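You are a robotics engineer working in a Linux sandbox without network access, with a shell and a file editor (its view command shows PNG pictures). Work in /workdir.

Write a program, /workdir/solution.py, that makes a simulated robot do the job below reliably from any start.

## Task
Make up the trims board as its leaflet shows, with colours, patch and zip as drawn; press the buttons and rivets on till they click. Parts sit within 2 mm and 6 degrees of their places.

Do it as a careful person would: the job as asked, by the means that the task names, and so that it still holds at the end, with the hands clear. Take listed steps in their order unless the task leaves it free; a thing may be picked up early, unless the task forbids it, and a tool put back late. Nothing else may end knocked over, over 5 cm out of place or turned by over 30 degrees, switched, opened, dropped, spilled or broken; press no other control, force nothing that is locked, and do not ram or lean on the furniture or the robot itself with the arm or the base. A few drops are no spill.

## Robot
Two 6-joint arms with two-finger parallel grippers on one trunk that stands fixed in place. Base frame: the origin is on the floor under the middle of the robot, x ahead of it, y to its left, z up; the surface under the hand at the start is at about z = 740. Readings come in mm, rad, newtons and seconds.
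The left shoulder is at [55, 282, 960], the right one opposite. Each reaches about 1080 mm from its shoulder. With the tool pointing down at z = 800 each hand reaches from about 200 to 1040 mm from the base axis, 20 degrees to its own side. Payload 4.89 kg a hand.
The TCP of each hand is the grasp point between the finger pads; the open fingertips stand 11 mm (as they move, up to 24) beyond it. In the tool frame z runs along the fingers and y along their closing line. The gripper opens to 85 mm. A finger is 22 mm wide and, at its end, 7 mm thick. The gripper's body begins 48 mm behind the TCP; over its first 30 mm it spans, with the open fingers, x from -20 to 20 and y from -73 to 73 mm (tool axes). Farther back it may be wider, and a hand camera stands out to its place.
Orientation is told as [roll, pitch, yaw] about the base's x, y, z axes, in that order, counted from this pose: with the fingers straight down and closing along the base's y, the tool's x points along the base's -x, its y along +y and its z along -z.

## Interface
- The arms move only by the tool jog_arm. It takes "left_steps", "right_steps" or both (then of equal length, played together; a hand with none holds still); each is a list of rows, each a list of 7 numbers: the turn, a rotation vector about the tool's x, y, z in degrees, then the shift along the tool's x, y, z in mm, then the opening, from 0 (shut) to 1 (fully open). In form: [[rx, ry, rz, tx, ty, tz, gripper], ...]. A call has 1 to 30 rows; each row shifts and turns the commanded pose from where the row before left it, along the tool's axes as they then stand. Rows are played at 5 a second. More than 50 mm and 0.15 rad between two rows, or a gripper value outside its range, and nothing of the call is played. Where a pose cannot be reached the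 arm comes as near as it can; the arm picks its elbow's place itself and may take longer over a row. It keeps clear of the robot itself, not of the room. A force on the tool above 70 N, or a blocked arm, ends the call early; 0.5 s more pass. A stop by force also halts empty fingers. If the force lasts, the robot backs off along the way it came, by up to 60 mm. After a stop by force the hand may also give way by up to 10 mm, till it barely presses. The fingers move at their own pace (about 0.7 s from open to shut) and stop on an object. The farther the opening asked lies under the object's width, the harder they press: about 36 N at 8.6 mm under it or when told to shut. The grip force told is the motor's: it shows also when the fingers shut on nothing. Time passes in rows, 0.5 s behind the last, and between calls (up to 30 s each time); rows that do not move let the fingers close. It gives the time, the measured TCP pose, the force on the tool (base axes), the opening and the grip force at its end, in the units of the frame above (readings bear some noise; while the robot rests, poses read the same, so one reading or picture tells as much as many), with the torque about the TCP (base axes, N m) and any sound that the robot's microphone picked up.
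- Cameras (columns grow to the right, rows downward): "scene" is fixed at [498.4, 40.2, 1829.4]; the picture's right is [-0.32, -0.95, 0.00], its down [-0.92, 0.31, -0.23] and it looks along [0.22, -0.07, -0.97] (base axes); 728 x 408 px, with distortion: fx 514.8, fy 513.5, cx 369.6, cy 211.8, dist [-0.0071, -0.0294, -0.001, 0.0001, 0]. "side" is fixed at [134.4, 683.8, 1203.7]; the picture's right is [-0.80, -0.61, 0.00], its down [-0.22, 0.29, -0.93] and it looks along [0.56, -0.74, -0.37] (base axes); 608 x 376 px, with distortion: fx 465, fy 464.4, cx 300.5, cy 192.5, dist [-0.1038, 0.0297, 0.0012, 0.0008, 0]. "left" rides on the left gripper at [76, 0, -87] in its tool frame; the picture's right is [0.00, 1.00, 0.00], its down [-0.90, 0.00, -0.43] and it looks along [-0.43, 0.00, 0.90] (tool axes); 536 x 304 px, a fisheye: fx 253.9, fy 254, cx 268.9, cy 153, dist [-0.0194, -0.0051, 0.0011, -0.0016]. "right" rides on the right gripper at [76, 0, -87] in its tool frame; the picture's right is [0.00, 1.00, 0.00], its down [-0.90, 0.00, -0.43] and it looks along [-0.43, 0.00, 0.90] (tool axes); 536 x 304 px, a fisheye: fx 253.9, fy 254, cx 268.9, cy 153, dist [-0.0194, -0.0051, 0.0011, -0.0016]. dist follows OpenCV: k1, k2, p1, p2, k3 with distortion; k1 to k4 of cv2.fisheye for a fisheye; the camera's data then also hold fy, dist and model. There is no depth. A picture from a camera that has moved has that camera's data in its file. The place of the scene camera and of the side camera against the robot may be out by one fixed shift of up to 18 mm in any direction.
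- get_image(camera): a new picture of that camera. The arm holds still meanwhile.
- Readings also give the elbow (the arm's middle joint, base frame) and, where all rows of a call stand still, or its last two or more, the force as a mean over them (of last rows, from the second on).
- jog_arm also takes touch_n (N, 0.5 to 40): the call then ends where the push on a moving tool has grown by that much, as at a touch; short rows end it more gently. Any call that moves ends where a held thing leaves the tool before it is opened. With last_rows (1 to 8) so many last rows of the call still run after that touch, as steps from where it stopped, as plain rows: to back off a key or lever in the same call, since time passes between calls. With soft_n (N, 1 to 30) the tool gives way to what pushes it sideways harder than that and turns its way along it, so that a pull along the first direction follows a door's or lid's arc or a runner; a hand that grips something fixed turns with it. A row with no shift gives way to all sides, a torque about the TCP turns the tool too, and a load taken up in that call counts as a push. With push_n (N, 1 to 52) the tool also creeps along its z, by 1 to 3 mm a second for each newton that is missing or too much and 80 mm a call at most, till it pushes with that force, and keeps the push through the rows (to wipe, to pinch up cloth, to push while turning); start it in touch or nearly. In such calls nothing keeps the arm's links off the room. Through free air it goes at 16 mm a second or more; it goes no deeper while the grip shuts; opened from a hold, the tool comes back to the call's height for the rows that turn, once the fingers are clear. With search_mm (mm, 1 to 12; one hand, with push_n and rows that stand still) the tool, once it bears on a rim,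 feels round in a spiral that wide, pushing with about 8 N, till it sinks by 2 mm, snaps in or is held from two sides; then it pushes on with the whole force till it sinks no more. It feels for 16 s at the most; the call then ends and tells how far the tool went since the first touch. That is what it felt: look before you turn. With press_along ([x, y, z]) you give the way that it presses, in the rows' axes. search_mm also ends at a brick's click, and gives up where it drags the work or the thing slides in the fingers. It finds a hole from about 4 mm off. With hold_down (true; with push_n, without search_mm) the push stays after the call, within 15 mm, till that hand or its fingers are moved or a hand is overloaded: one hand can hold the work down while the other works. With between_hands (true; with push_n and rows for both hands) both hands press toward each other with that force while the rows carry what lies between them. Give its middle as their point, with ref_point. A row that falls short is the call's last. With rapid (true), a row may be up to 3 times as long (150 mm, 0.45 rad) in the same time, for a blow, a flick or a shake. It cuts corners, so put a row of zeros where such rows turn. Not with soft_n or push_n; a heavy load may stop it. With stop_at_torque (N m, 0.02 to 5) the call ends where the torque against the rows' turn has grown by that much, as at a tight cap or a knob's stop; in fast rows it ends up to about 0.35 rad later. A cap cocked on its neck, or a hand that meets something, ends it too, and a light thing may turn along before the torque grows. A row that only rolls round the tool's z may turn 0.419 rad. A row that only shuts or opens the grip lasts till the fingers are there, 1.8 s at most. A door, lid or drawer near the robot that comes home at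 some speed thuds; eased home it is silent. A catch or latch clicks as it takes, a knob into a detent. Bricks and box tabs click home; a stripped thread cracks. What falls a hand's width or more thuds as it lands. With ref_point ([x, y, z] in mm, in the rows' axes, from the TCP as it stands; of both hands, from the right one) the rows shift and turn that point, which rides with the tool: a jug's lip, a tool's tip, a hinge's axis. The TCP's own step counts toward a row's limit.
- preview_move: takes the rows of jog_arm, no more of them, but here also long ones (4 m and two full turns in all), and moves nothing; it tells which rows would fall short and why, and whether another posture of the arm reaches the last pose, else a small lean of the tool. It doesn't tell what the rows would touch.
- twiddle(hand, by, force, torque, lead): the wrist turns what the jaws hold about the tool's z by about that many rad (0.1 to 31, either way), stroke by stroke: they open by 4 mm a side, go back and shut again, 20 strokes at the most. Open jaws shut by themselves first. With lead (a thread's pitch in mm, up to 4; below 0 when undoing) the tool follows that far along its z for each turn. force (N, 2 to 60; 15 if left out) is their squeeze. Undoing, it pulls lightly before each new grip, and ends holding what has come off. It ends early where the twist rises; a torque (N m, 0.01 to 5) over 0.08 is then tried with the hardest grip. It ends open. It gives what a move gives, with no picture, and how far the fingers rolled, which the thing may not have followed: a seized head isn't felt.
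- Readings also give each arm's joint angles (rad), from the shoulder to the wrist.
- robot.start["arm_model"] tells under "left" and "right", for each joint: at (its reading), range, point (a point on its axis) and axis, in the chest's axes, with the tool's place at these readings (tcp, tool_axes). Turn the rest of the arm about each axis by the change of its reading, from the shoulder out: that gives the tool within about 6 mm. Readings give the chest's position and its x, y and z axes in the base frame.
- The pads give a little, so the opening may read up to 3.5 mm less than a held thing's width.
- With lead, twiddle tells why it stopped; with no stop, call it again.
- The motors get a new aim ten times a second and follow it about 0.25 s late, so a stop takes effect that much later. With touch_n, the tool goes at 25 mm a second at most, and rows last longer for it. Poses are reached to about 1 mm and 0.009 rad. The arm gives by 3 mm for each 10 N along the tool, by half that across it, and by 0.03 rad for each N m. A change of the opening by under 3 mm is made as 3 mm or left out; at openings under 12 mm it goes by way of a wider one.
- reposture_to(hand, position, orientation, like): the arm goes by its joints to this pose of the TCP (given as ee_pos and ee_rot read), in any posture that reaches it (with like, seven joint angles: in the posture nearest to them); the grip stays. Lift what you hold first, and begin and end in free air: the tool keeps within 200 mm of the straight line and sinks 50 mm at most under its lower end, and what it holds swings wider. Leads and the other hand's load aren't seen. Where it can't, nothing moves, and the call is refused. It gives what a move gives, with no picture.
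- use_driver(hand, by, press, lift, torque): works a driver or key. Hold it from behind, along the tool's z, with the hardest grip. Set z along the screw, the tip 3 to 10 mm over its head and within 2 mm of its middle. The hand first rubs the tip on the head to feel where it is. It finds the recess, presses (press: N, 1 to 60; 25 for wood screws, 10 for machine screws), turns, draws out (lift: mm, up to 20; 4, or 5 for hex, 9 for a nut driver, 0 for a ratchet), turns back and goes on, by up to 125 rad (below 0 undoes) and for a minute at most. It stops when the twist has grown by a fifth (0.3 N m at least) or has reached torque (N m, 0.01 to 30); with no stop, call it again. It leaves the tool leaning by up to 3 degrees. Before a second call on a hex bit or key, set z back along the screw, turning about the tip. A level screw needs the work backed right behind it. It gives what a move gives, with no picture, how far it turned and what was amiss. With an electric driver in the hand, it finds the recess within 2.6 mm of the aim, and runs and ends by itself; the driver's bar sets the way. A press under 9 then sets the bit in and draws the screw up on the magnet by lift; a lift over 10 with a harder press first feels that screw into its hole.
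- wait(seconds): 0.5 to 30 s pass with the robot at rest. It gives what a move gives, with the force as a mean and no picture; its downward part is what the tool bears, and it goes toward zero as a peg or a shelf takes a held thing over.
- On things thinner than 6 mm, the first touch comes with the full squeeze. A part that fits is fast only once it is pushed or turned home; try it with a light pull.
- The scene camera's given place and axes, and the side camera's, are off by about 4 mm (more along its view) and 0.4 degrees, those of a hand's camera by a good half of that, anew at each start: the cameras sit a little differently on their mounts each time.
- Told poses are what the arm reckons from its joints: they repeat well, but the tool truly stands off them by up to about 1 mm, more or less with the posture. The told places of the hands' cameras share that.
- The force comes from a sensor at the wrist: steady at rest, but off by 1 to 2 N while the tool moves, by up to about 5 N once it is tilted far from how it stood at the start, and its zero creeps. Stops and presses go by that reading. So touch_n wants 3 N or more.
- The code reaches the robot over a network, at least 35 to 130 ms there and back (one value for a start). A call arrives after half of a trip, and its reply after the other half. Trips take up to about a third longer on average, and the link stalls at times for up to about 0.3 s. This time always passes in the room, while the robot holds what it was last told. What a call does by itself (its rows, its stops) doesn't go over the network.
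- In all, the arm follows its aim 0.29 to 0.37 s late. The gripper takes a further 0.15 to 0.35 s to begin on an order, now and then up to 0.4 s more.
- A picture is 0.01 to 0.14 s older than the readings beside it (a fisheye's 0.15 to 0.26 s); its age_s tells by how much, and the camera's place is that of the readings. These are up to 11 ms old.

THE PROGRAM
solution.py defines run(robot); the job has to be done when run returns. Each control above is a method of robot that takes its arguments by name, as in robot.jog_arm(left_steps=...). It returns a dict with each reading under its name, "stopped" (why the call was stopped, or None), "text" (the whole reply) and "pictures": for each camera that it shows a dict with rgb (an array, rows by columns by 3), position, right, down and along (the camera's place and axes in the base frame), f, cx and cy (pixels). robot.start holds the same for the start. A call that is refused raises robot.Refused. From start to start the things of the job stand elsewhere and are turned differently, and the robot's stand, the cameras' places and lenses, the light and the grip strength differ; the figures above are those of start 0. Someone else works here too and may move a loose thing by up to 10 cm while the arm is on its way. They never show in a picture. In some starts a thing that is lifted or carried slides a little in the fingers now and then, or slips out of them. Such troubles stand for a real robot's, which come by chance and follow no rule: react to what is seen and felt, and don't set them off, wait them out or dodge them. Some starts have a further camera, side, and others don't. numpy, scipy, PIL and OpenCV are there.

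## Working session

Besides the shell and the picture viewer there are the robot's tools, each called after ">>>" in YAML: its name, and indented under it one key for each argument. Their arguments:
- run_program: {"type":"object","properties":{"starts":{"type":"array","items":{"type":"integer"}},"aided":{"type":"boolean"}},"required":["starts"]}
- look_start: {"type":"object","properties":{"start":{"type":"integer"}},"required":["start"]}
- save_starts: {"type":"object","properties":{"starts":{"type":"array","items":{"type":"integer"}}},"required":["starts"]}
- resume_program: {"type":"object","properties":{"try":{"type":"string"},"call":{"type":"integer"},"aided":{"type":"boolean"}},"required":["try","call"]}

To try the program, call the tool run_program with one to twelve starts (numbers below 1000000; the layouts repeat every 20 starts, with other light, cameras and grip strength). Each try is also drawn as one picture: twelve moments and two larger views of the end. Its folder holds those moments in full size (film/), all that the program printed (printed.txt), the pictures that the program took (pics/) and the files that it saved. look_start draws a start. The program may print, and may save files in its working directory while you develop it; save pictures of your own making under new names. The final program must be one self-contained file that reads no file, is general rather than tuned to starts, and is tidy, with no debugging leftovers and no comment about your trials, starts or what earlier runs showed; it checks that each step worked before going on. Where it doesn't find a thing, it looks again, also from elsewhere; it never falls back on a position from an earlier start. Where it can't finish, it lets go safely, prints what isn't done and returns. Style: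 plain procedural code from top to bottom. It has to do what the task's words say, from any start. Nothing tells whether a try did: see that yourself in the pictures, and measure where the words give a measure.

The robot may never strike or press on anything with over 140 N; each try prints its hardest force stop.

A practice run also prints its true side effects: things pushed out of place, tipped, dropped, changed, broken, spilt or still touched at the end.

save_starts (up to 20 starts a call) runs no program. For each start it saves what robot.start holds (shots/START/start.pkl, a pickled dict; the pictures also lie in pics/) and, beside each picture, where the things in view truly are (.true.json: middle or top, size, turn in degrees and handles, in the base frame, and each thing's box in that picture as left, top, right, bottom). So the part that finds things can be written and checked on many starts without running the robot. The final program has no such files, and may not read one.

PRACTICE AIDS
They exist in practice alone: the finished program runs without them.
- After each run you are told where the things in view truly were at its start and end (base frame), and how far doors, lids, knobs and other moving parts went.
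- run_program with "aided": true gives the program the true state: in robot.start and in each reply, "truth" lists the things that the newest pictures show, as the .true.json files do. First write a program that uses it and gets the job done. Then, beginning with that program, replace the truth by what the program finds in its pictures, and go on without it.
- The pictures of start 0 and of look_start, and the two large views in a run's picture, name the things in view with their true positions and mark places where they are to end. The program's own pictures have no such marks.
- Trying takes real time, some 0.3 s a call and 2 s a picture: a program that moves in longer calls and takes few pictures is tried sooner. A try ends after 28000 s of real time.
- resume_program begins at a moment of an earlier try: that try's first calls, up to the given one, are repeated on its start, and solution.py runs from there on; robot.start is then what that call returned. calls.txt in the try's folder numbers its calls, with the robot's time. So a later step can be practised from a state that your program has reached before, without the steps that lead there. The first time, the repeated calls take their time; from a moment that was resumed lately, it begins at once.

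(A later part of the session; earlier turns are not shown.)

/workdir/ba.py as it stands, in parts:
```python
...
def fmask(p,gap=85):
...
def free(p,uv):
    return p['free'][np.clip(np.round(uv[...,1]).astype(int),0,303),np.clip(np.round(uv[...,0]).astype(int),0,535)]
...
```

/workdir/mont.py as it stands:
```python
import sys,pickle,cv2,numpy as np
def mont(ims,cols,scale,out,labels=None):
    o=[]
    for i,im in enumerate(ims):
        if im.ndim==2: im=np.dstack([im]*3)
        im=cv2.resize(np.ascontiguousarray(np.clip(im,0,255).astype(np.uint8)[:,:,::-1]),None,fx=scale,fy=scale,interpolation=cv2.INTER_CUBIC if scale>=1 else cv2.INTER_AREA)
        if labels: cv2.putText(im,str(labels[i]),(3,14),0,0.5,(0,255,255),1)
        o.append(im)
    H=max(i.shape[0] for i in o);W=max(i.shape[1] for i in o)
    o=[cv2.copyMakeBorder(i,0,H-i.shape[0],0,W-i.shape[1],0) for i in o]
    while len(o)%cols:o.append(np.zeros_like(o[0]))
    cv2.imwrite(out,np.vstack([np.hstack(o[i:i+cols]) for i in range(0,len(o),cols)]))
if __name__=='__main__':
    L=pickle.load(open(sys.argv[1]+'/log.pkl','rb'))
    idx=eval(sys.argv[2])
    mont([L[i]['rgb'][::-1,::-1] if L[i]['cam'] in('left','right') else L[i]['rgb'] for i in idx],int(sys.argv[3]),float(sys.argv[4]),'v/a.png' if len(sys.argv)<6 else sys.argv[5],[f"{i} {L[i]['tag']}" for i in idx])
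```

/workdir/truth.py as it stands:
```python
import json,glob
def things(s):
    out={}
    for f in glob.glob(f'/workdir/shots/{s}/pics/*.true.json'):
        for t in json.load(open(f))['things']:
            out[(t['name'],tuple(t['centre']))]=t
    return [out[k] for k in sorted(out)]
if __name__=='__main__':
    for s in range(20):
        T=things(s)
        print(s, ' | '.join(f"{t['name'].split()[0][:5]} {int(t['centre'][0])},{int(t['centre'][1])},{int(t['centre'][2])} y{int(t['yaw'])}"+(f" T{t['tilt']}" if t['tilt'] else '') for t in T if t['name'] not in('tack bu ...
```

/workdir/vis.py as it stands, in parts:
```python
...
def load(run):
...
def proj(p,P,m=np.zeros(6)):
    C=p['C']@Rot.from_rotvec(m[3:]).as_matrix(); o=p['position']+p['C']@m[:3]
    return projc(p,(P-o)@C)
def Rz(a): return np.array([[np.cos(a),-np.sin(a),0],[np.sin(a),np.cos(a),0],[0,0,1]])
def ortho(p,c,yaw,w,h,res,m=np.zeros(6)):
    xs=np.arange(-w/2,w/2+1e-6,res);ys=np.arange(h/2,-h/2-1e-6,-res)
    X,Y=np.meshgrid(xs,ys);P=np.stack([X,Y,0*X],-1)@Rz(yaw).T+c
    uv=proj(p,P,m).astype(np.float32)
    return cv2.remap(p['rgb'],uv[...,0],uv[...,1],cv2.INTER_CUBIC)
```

View /workdir/v/a.png

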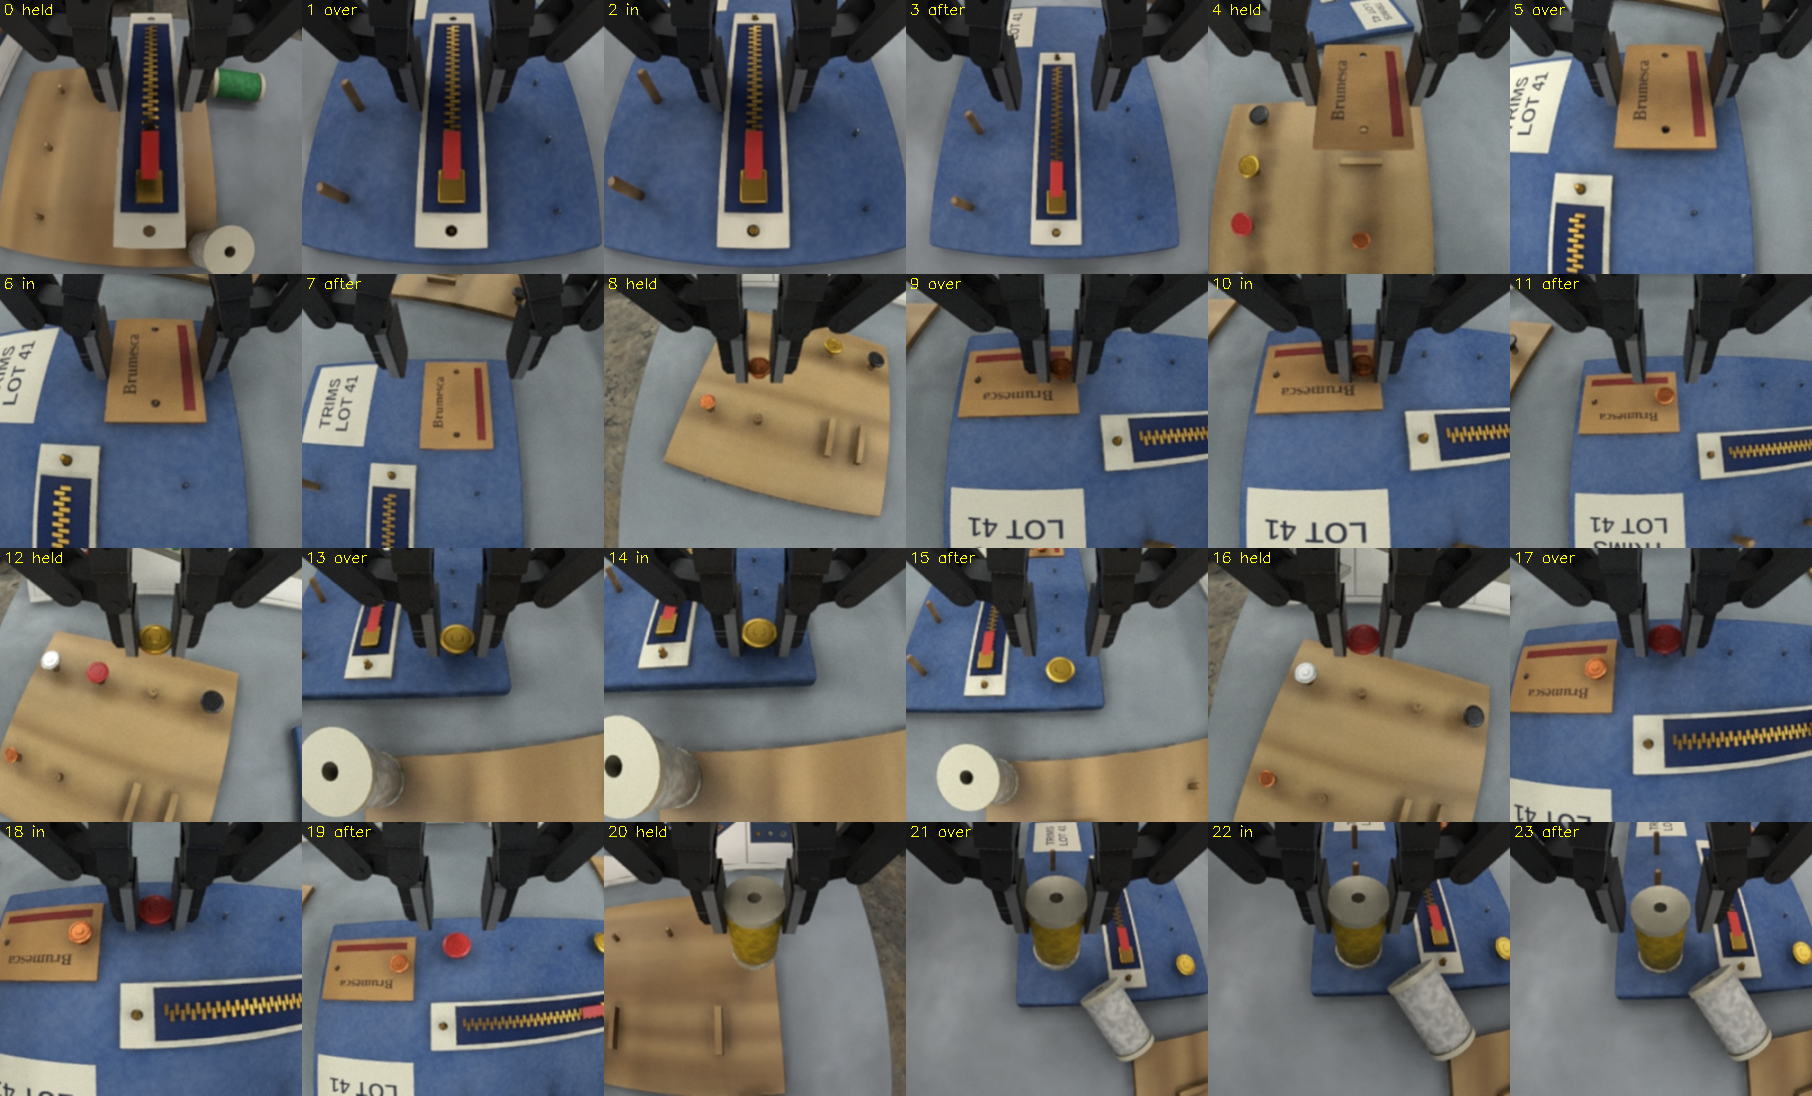

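```bash
cd /workdir && rm -f v/a.png v/b.png && cat > t.py <<'E'
from vis import *
import glob
runs=sorted([r.split('/')[-1] for r in glob.glob('runs/00[89]*') if 'start21' not in r],key=lambda r:int(r.split('start')[1])%20)
A=[];B=[];la=[]
for r in runs:
    L=load(r)
    for h,O in(('left',A),('right',B)):
        p=[q for q in L if q['cam']==h and q['tag']=='survey'][1]
        o=ortho(p,np.array([520,100 if h=='left' else -100,740]),0,200,400,4)
        w=np.median(o.reshape(-1,3),0)
        print(r,h,w,w/w[1])
        q=[q for q in L if q['cam']==h and q['tag']=='survey'][0]
        O.append((q['rgb']/w*w[1]*[0.95,1,1.05])[::-1,::-1][60:,90:450])
    la.append(r[4:])
mont(A,5,1,'v/a.png',la);mont(B,5,1,'v/b.png',la)
E
python3 t.py
```

```text
008_start20 left [131. 135. 141.] [0.97  1.    1.044]
008_start20 right [139. 139. 145.] [1.    1.    1.043]
009_start41 left [127. 131. 129.] [0.969 1.    0.985]
009_start41 right [146. 150. 148.] [0.973 1.    0.987]
008_start22 left [107. 113. 119.] [0.947 1.    1.053]
008_start22 right [103. 103. 106.] [1.    1.    1.029]
008_start23 left [149. 156. 159.] [0.955 1.    1.019]
008_start23 right [131. 145. 155.] [0.903 1.    1.069]
008_start24 left [110. 121. 123.] [0.909 1.    1.017]
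008_start24 right [107. 109. 106.] [0.982 1.    0.972]
008_start25 left [120. 129. 132.] [0.93  1.    1.023]
008_start25 right [172. 183. 188.] [0.94  1.    1.027]
008_start26 left [124. 131. 135.] [0.947 1.    1.031]
008_start26 right [141. 144. 145.] [0.979 1.    1.007]
008_start27 left [137. 147. 153.] [0.932 1.    1.041]
008_start27 right [131. 130. 131.] [1.008 1.    1.008]
008_start28 left [121. 124. 125.] [0.976 1.    1.008]
008_start28 right [130. 145. 153.] [0.897 1.    1.055]
008_start29 left [114. 119. 122.] [0.958 1.    1.025]
008_start29 right [112. 113. 114.] [0.991 1.    1.009]
009_start30 left [80. 78. 87.] [1.026 1.    1.115]
009_start30 right [ 99.  99. 101.] [1.   1.   1.02]
009_start31 left [170. 171. 171.] [0.994 1.    1.   ]
009_start31 right [149. 153. 150.] [0.974 1.    0.98 ]
009_start32 left [111. 122. 127.] [0.91  1.    1.041]
009_start32 right [104. 117. 127.] [0.889 1.    1.085]
009_start33 left [ 92. 100. 127.] [0.92 1.   1.27]
009_start33 right [101. 113. 131.] [0.894 1.    1.159]
009_start34 left [113. 116. 119.] [0.974 1.    1.026]
009_start34 right [117. 127. 138.] [0.921 1.    1.087]
009_start35 left [143. 156. 162.] [0.917 1.    1.038]
009_start35 right [146. 154. 159.] [0.948 1.    1.032]
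009_start36 left [120. 132. 139.] [0.909 1.    1.053]
009_start36 right [116. 132. 149.] [0.879 1.    1.129]
009_start37 left [122. 127. 126.] [0.961 1.    0.992]
009_start37 right [139. 142. 142.] [0.979 1.    1.   ]
009_start38 left [158. 165. 169.] [0.958 1.    1.024]
009_start38 right [121. 126. 132.] [0.96  1.    1.048]
009_start39 left [136. 148. 155.] [0.919 1.    1.047]
009_start39 right [126. 135. 140.] [0.933 1.    1.037]
```

View /workdir/v/a.png

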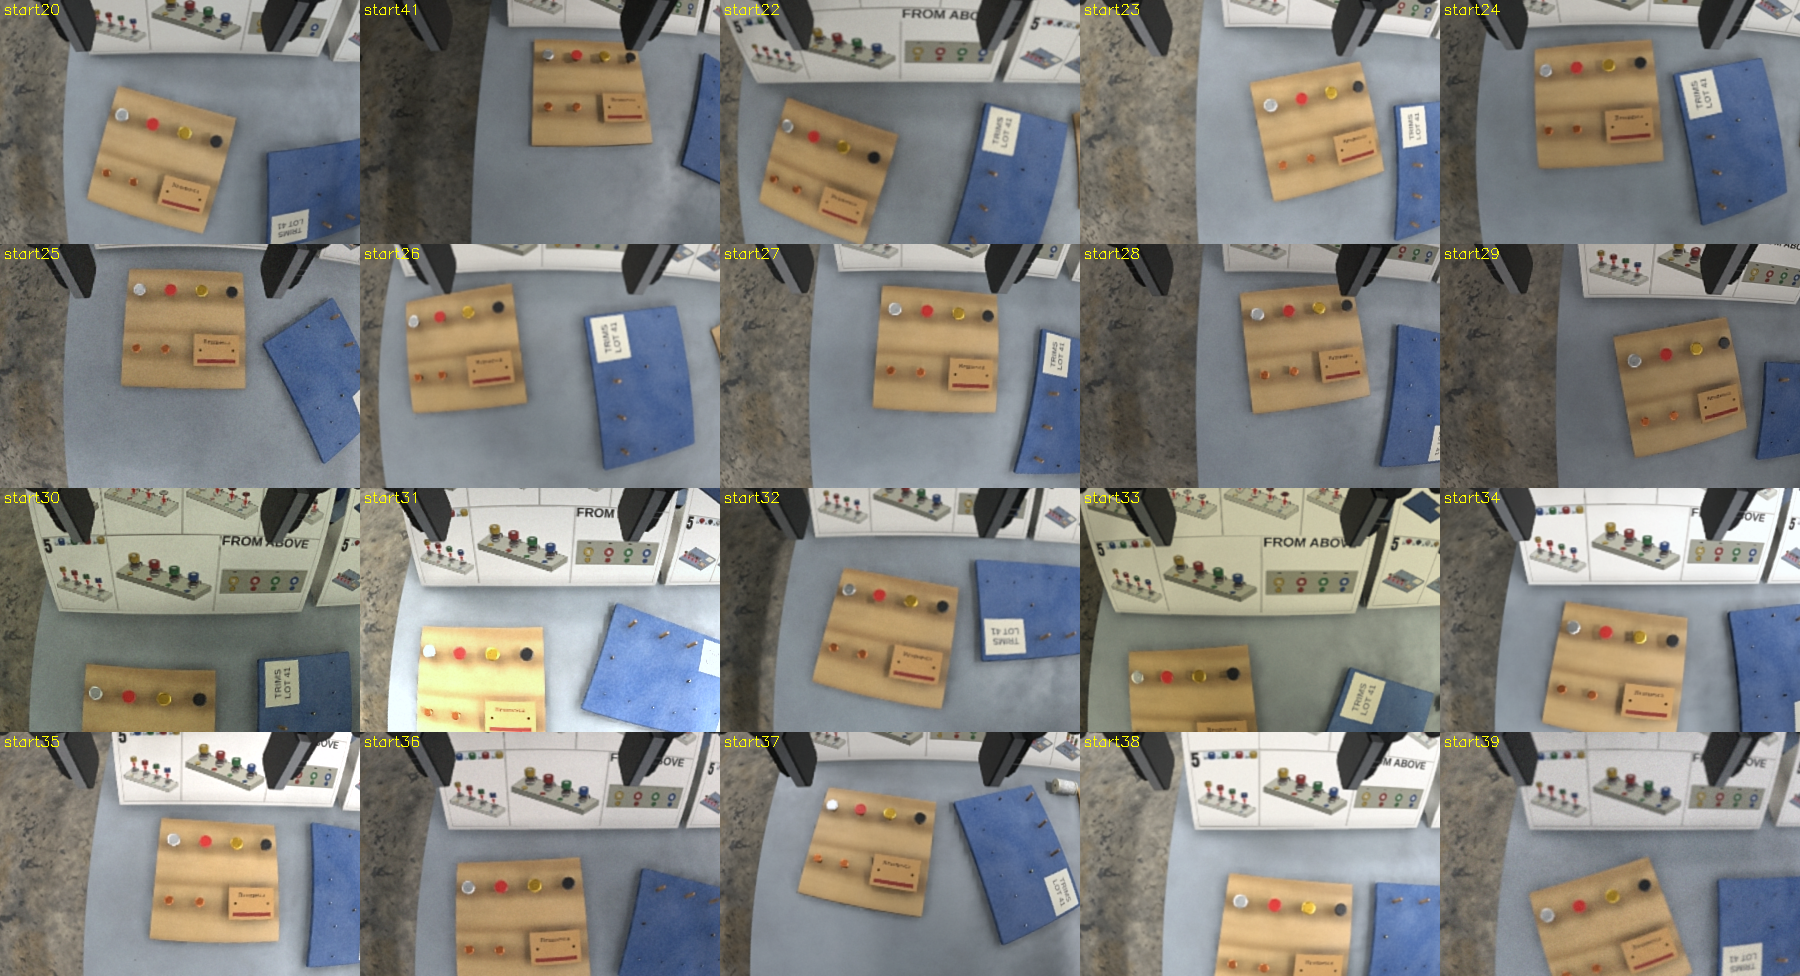

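View /workdir/v/b.png

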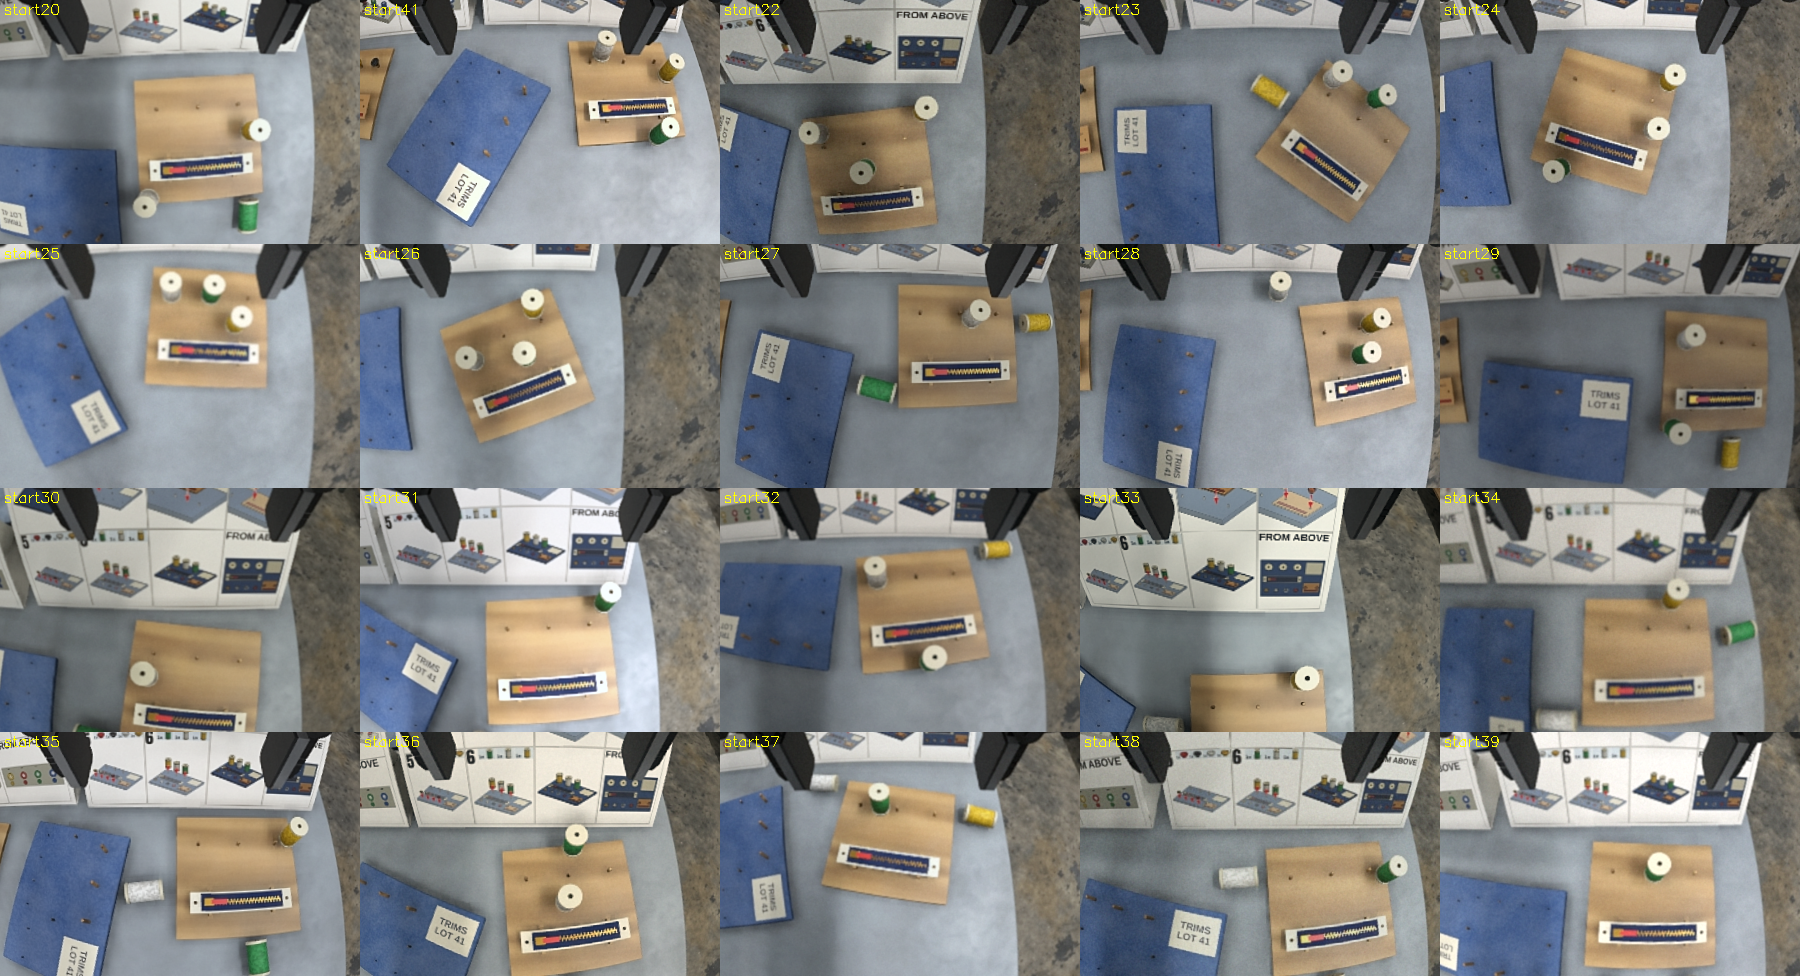

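```bash
cd /workdir && rm -f v/a.png v/b.png && cat > t.py <<'E'
from vis import *
import glob
runs=sorted([r.split('/')[-1] for r in glob.glob('runs/00[89]*') if 'start21' not in r],key=lambda r:int(r.split('start')[1])%20)
for r in runs[:8]:
    L=load(r);B=[t for p in L for t in p['truth'] if t['name']=='trims board'][0]
    o=[]
    for p in L:
        if p['tag'] in('board','mid'):
            c=np.array(B['centre'])+Rz(np.radians(B['yaw']))@[88,51,-7];uv=proj(p,c)
            if 50<uv[0]<480 and 20<uv[1]<180:
                w=np.percentile(ortho(p,c,np.radians(B['yaw']),60,50,2).reshape(-1,3),70,0);o.append('%s %.2f %.2f %3d'%(p['cam'][0],w[0]/w[1],w[2]/w[1],w[1]))
    print(r,o)
A=[];la=[]
for s in range(20):
    S=pickle.load(open(f'shots/{s}/start.pkl','rb'))
    for h in('left','right'): A.append(S['pictures'][h]['rgb'][::-1,::-1]);la.append(f'{s}{h}')
mont(A,6,0.55,'v/a.png',la)
E
python3 t.py
```

```text
008_start20 ['l 1.02 0.94 209', 'l 1.02 0.94 227', 'l 1.01 0.96 219', 'r 1.07 0.91 162', 'r 1.07 0.91 164']
009_start41 ['l 1.05 0.87 214', 'l 1.05 0.87 203', 'l 1.05 0.87 211', 'r 1.05 0.87 237', 'r 1.03 0.88 248', 'r 1.06 0.87 224']
008_start22 ['l 1.03 0.91 193', 'l 1.02 0.91 201', 'l 1.02 0.91 213', 'r 1.07 0.88 184', 'r 1.07 0.88 195', 'r 1.07 0.89 195']
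008_start23 ['l 1.02 0.92 241', 'l 1.00 0.93 255', 'r 0.97 0.95 210']
008_start24 ['l 0.98 0.90 201', 'l 0.97 0.90 211', 'r 1.06 0.86 198']
008_start25 ['l 1.00 0.95 238', 'l 1.00 0.94 238', 'r 1.00 1.00 255', 'r 1.00 1.00 255']
008_start26 ['l 1.02 0.91 203', 'l 1.02 0.92 229', 'r 1.04 0.89 241']
008_start27 ['l 1.00 0.92 218', 'l 1.00 0.92 216', 'l 1.00 0.93 229', 'r 1.08 0.88 172', 'r 1.08 0.88 182']
```

View /workdir/v/a.png

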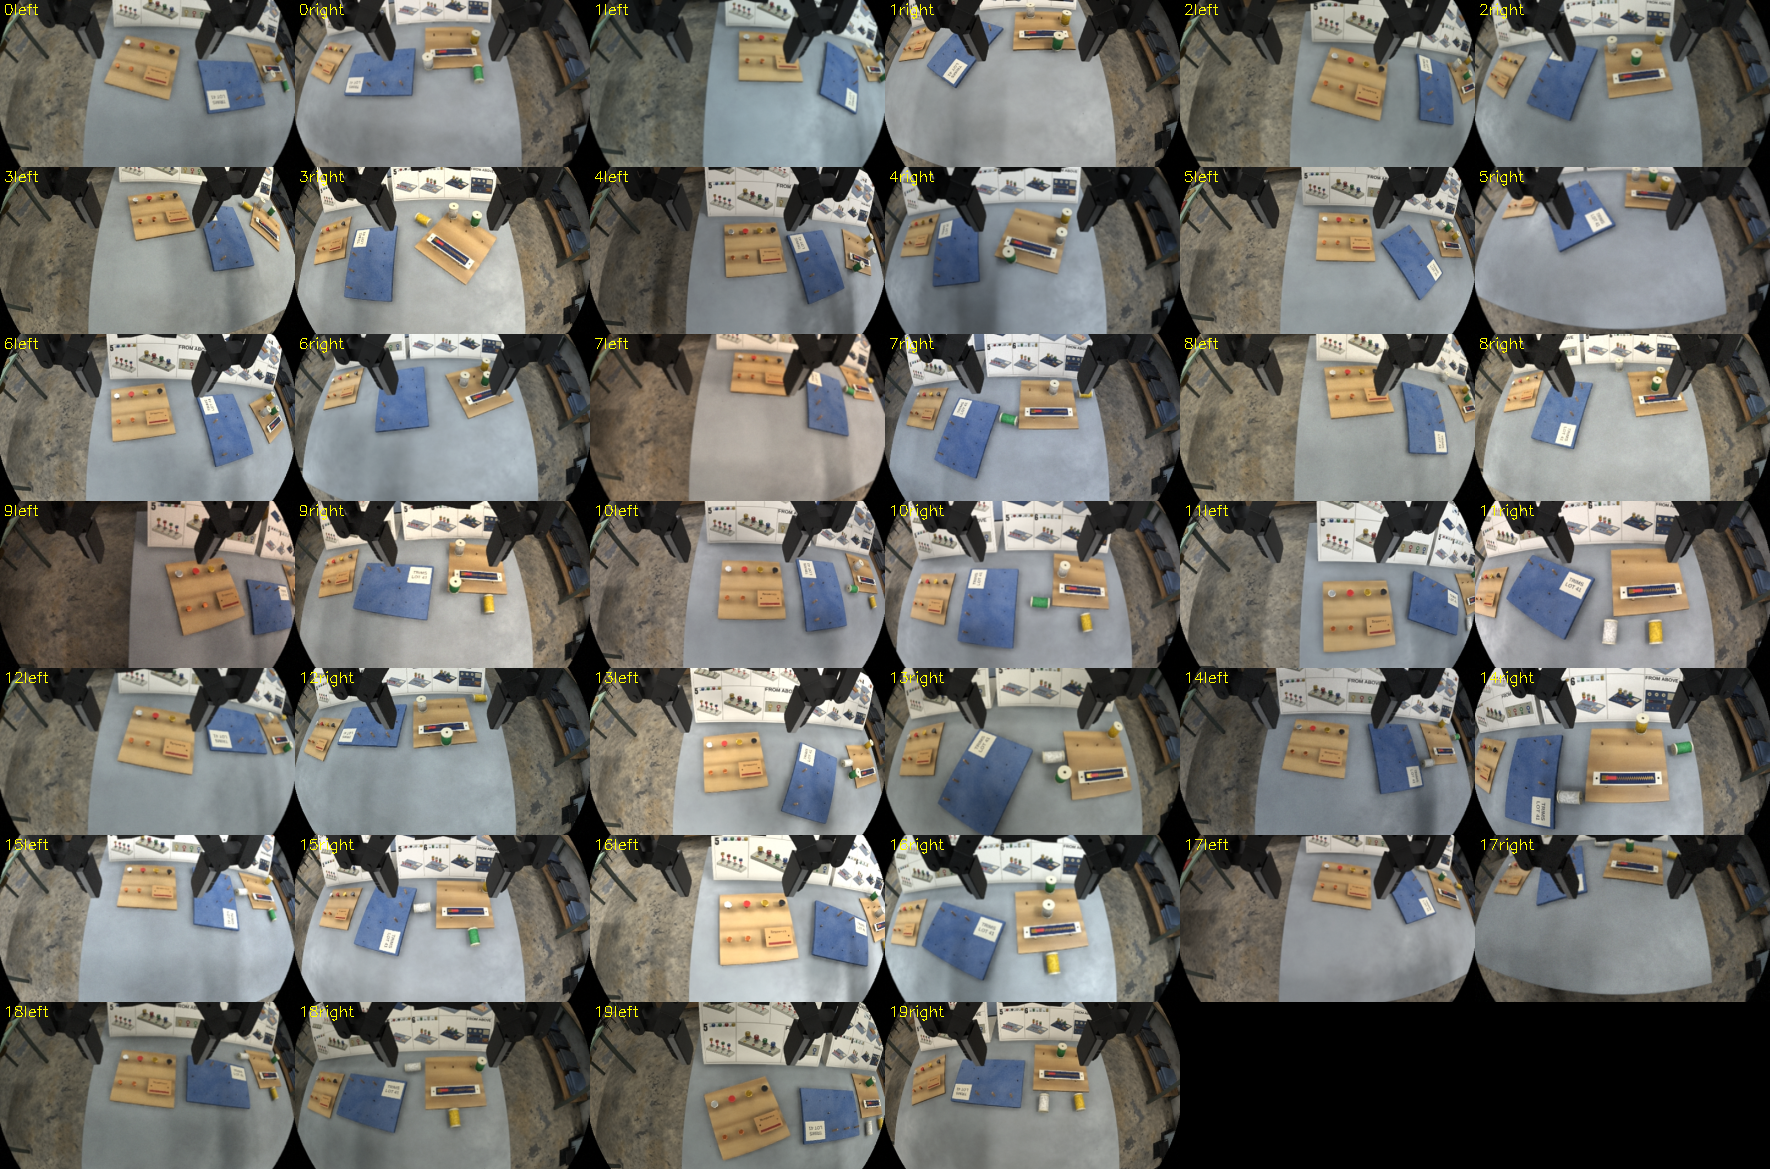

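```bash
cd /workdir && cat > t.py <<'E'
from vis import *
import glob
from truth import things
runs=sorted([r.split('/')[-1] for r in glob.glob('runs/00[89]*') if 'start21' not in r],key=lambda r:int(r.split('start')[1])%20)
for r in runs:
    L=load(r);T=things(int(r.split('start')[1])%20);seen=set()
    for i,p in enumerate(L):
        for t in p['truth']:
            c=[u for u in T if u['name']==t['name']]
            if c and min(np.linalg.norm(np.subtract(u['centre'],t['centre'])) for u in c)>1.5:
                k=(t['name'],tuple(t['centre']))
                if k not in seen: seen.add(k);print(r,i,p['tag'],t['name'],t['centre'],t['yaw'],t['tilt'],[u['centre'] for u in c])
E
python3 t.py; python3 - <<'E'
import pickle
S=pickle.load(open('/workdir/shots/0/start.pkl','rb'))
print(S['text'][:1500]); print(S['arm_model']['left']); print(S.keys())
E
```

```text
t: 0.0
left_ee_pos: [559.5, 268.3, 1029.7]
left_ee_rot: [-0.002, 0.0, 0.0]
left_wrist_force: [0.0, 0.0, 0.0]
left_moment: [0.0, 0.0, 0.0]
left_finger_gap: 85.1
left_grip_force: 0.1
left_joint angles: [0.035, 0.068, 0.0, 1.794, 1.862, 1.569, 0.035]
left_elbow: [87.7, 412.1, 1383.9]
right_ee_pos: [500.2, -253.0, 1052.1]
right_ee_rot: [0.0, 0.0, 0.0]
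right_wrist_force: [0.0, 0.0, 0.0]
right_moment: [0.0, 0.0, 0.0]
right_finger_gap: 85.1
right_grip_force: 0.0
right_joint angles: [0.073, -0.072, 0.0, 1.873, 1.803, 1.571, 0.073]
right_elbow: [29.0, -414.9, 1384.0]
chest position: [0.1, 0.1, 959.9]
chest axes: [[1.0, -0.0002, 0.0], [0.0002, 1.0, 0.0], [0.0, 0.0, 1.0]]
{'at': [0.03456, 0.06737, 0.0, 1.7942, 1.86174, 1.5694, 0.03543], 'range': [[-2.96706, 2.96706], [-1.65806, 1.95477], [0.0, 0.0], [0.03491, 2.86234], [-1.15192, 4.76475], [-2.96706, 2.96706], [-3.05433, 3.05433]], 'point': [[60.0, 420.0, 0.0], [55.2, 282.1, 0.0], [55.2, 282.1, 0.0], [88.3, 412.0, 424.0], [463.7, 399.0, 311.7], [459.3, 272.1, 311.7], [559.2, 268.5, 211.7]], 'axis': [[0.0, 0.0, -1.0], [0.0345, 0.9994, 0.0], [0.0, 0.0, 0.0], [0.0345, 0.9994, 0.0], [-0.0345, -0.9994, 0.0], [0.9994, -0.0345, 0.0003], [-0.0002, 0.0014, 1.0]], 'slides': [False, False, False, False, False, False, False], 'tcp': [559.3, 268.3, 69.6], 'tool_axes': [[-1.0, -0.0008, -0.0002], [-0.0008, 1.0, -0.0014], [0.0002, -0.0014, -1.0]]}
dict_keys(['stopped', 'text', 't', 'left_ee_pos', 'left_ee_rot', 'left_wrist_force', 'left_moment', 'left_finger_gap', 'left_grip_force', 'left_joint angles', 'left_elbow', 'right_ee_pos', 'right_ee_rot', 'right_wrist_force', 'right_moment', 'right_finger_gap', 'right_grip_force', 'right_joint angles', 'right_elbow', 'chest position', 'chest axes', 'pictures', 'arm_model'])
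```

```bash
cd /workdir && cat > t.py <<'E'
from ba import *
import glob
from truth import things
runs=sorted([r.split('/')[-1] for r in glob.glob('runs/00[89]*') if 'start21' not in r],key=lambda r:int(r.split('start')[1])%20)
from collections import defaultdict
S=defaultdict(list);COL={}
def feat(rgb):
    l=np.log(rgb+12.);return np.stack([l[...,0]-l[...,1],l[...,2]-l[...,1],np.log(rgb.mean(-1)+12)],-1)
for r in runs:
    L=load(r);n=int(r.split('start')[1])%20;T=things(n);g=lambda n:[t for t in T if t['name']==n]
    W=lambda t,p:np.array([*t['centre'][:2],0])+np.array(p,float)@Rz(np.radians(t['yaw'])).T
    P={'denim':W(g('trims board')[0],[[x,y,754] for x in(-80,0,40) for y in(-30,30)]),'label':W(g('trims board')[0],[[x,y,754] for x in(60,115) for y in(28,74)]),
       'woodL':W(g('button board')[0],[[x,y,748] for x in(-80,0,80) for y in(-88,10,85)]),'woodR':W(g('spool board')[0],[[x,y,748] for x in(-80,0,80) for y in(-88,10,85)]),
       'tan':W(g('waist patch')[0],[[x,-3,760] for x in(-10,0,10)]),'maroon':W(g('waist patch')[0],[[x,-17,760] for x in(-20,0,20)]),
       'card':W(g('zip card')[0],[[x,y,760] for x in(-72,72) for y in(-9,9)]),'navy':W(g('zip card')[0],[[x,y,760] for x in(-20,20,50) for y in(-9,9)]),'pull':W(g('zip card')[0],[[-39,0,766]]),
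       'table':np.array([[x,y,740] for x in(480,520) for y in(-300,-200,200,300)]),'copper':np.array([[*t['centre'][:2],763] for t in g('patch rivet')])}
    for c,t in zip(('silver','red','gold','black'),sorted(g('tack button'),key=lambda t:-t['centre'][1])):P[c]=W(t,[[x,y,766] for x in(-3,3) for y in(-3,3)])
    for i,t in enumerate(g('sample spool')):
        P[f'sp{i}']=np.array([t['centre']])+[[0,0,-10 if not t['tilt'] else 0]]
        if not t['tilt']:P[f'flange{i}']=W(t,[[x,y,t['foot_top_z'][1]] for x in(-7,7) for y in(-7,7)])
    for h in('left','right'):
        p=[q for q in L if q['cam']==h and q['tag']=='survey'][1]
        o=ortho(p,np.array([520,100 if h=='left' else -100,740]),0,300,500,4).reshape(-1,3).astype(float);f=feat(o)[:,:2];m=np.zeros(2)
        for w in(.25,.15,.08,.08): k=np.linalg.norm(f-m,axis=1)<w;m=np.median(f[k],0)
        w=np.median(o[k],0);w/=w[1]
        for p in L:
            if p['cam']!=h or p['tag'] in('leaflet',):continue
            p['free']=fmask(p,p['gap']);F=feat(cv2.GaussianBlur(p['rgb']/w,(0,0),0.7));o={}
            for c,X in P.items():
                if p['tag']=='survey' and c not in('denim','woodL','woodR','table','label'):continue
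                uv=proj(p,X);k=free(p,uv)&(np.linalg.norm(X-p['position'],axis=1)<(260 if p['tag']!='survey' else 600))
                if k.mean()>.45: o[c]=np.median(F[uv[k,1].round().astype(int),uv[k,0].round().astype(int)],0)
            ref=[o[c][2]-d for c,d in(('woodL',0),('woodR',0)) if c in o]
            if not ref:continue
            for c,v in o.items():
                if c[:2]=='sp': c='green' if v[0]<-.3 else 'yellow' if v[1]<-.6 else 'white'
                S[c.rstrip('012')].append(v-[0,0,ref[0]])
for c,v in S.items():
    v=np.array(v);print('%7s %3d'%(c,len(v)),*[np.percentile(v[:,i],[3,15,50,85,97]).round(2) for i in range(3)])
E
python3 t.py
```

```text
  denim  63 [-0.18 -0.17 -0.16 -0.15 -0.15] [0.24 0.25 0.26 0.27 0.28] [-0.54 -0.45 -0.34 -0.23 -0.13]
  label  71 [0.01 0.05 0.06 0.07 0.08] [-0.13 -0.12 -0.1  -0.06 -0.  ] [0.05 0.17 0.3  0.42 0.51]
  woodL 114 [0.18 0.2  0.21 0.22 0.23] [-0.38 -0.36 -0.34 -0.32 -0.29] [0. 0. 0. 0. 0.]
  table  37 [-0.01 -0.    0.    0.01  0.02] [-0.01 -0.01  0.    0.    0.01] [-0.18 -0.09 -0.02  0.08  0.14]
 copper  64 [0.33 0.49 0.58 0.62 0.65] [-0.58 -0.57 -0.54 -0.47 -0.33] [-0.64 -0.51 -0.33 -0.07  0.06]
 silver  64 [0.01 0.03 0.04 0.06 0.07] [-0.08 -0.07 -0.04 -0.02 -0.01] [-0.31 -0.01  0.18  0.33  0.46]
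    red  50 [0.4  0.59 1.03 1.15 1.19] [-0.13 -0.09 -0.07 -0.04 -0.03] [-0.54 -0.44 -0.35 -0.13 -0.02]
   gold  49 [0.08 0.18 0.26 0.29 0.3 ] [-1.03 -0.98 -0.95 -0.81 -0.59] [-0.52 -0.35 -0.15  0.16  0.27]
  black  54 [0.02 0.03 0.04 0.05 0.06] [-0.05 -0.02 -0.02 -0.    0.  ] [-1.24 -1.12 -1.02 -0.82 -0.42]
    tan  48 [0.25 0.28 0.29 0.29 0.3 ] [-0.45 -0.44 -0.43 -0.43 -0.42] [-0.12 -0.1  -0.06  0.02  0.07]
 maroon  32 [0.57 0.66 0.76 0.79 0.81] [-0.27 -0.22 -0.09 -0.06 -0.05] [-0.58 -0.56 -0.52 -0.43 -0.31]
  woodR  77 [0.18 0.21 0.22 0.23 0.25] [-0.37 -0.35 -0.32 -0.29 -0.25] [-0.06  0.    0.    0.    0.  ]
   card  38 [0.04 0.06 0.07 0.07 0.1 ] [-0.13 -0.12 -0.12 -0.08 -0.05] [0.07 0.22 0.35 0.49 0.52]
   navy  36 [-0.18 -0.16 -0.11 -0.07  0.01] [0.14 0.33 0.39 0.41 0.43] [-0.83 -0.8  -0.74 -0.66 -0.5 ]
   pull  35 [0.75 0.79 0.95 1.04 1.13] [-0.07 -0.06 -0.05 -0.02  0.04] [-0.76 -0.36 -0.25 -0.18 -0.13]
  white  47 [-0.04  0.05  0.07  0.09  0.13] [-0.35 -0.19 -0.15 -0.08 -0.06] [-0.42 -0.1   0.05  0.26  0.43]
 flange  64 [0.06 0.06 0.07 0.08 0.09] [-0.17 -0.16 -0.15 -0.14 -0.07] [-0.02  0.16  0.37  0.47  0.56]
 yellow  15 [0.2  0.21 0.22 0.26 0.3 ] [-1.29 -1.25 -1.11 -0.98 -0.93] [-0.7  -0.54 -0.21 -0.01  0.17]
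  green  18 [-0.74 -0.7  -0.64 -0.56 -0.37] [-0.57 -0.56 -0.52 -0.48 -0.42] [-0.93 -0.78 -0.69 -0.37 -0.09]
```

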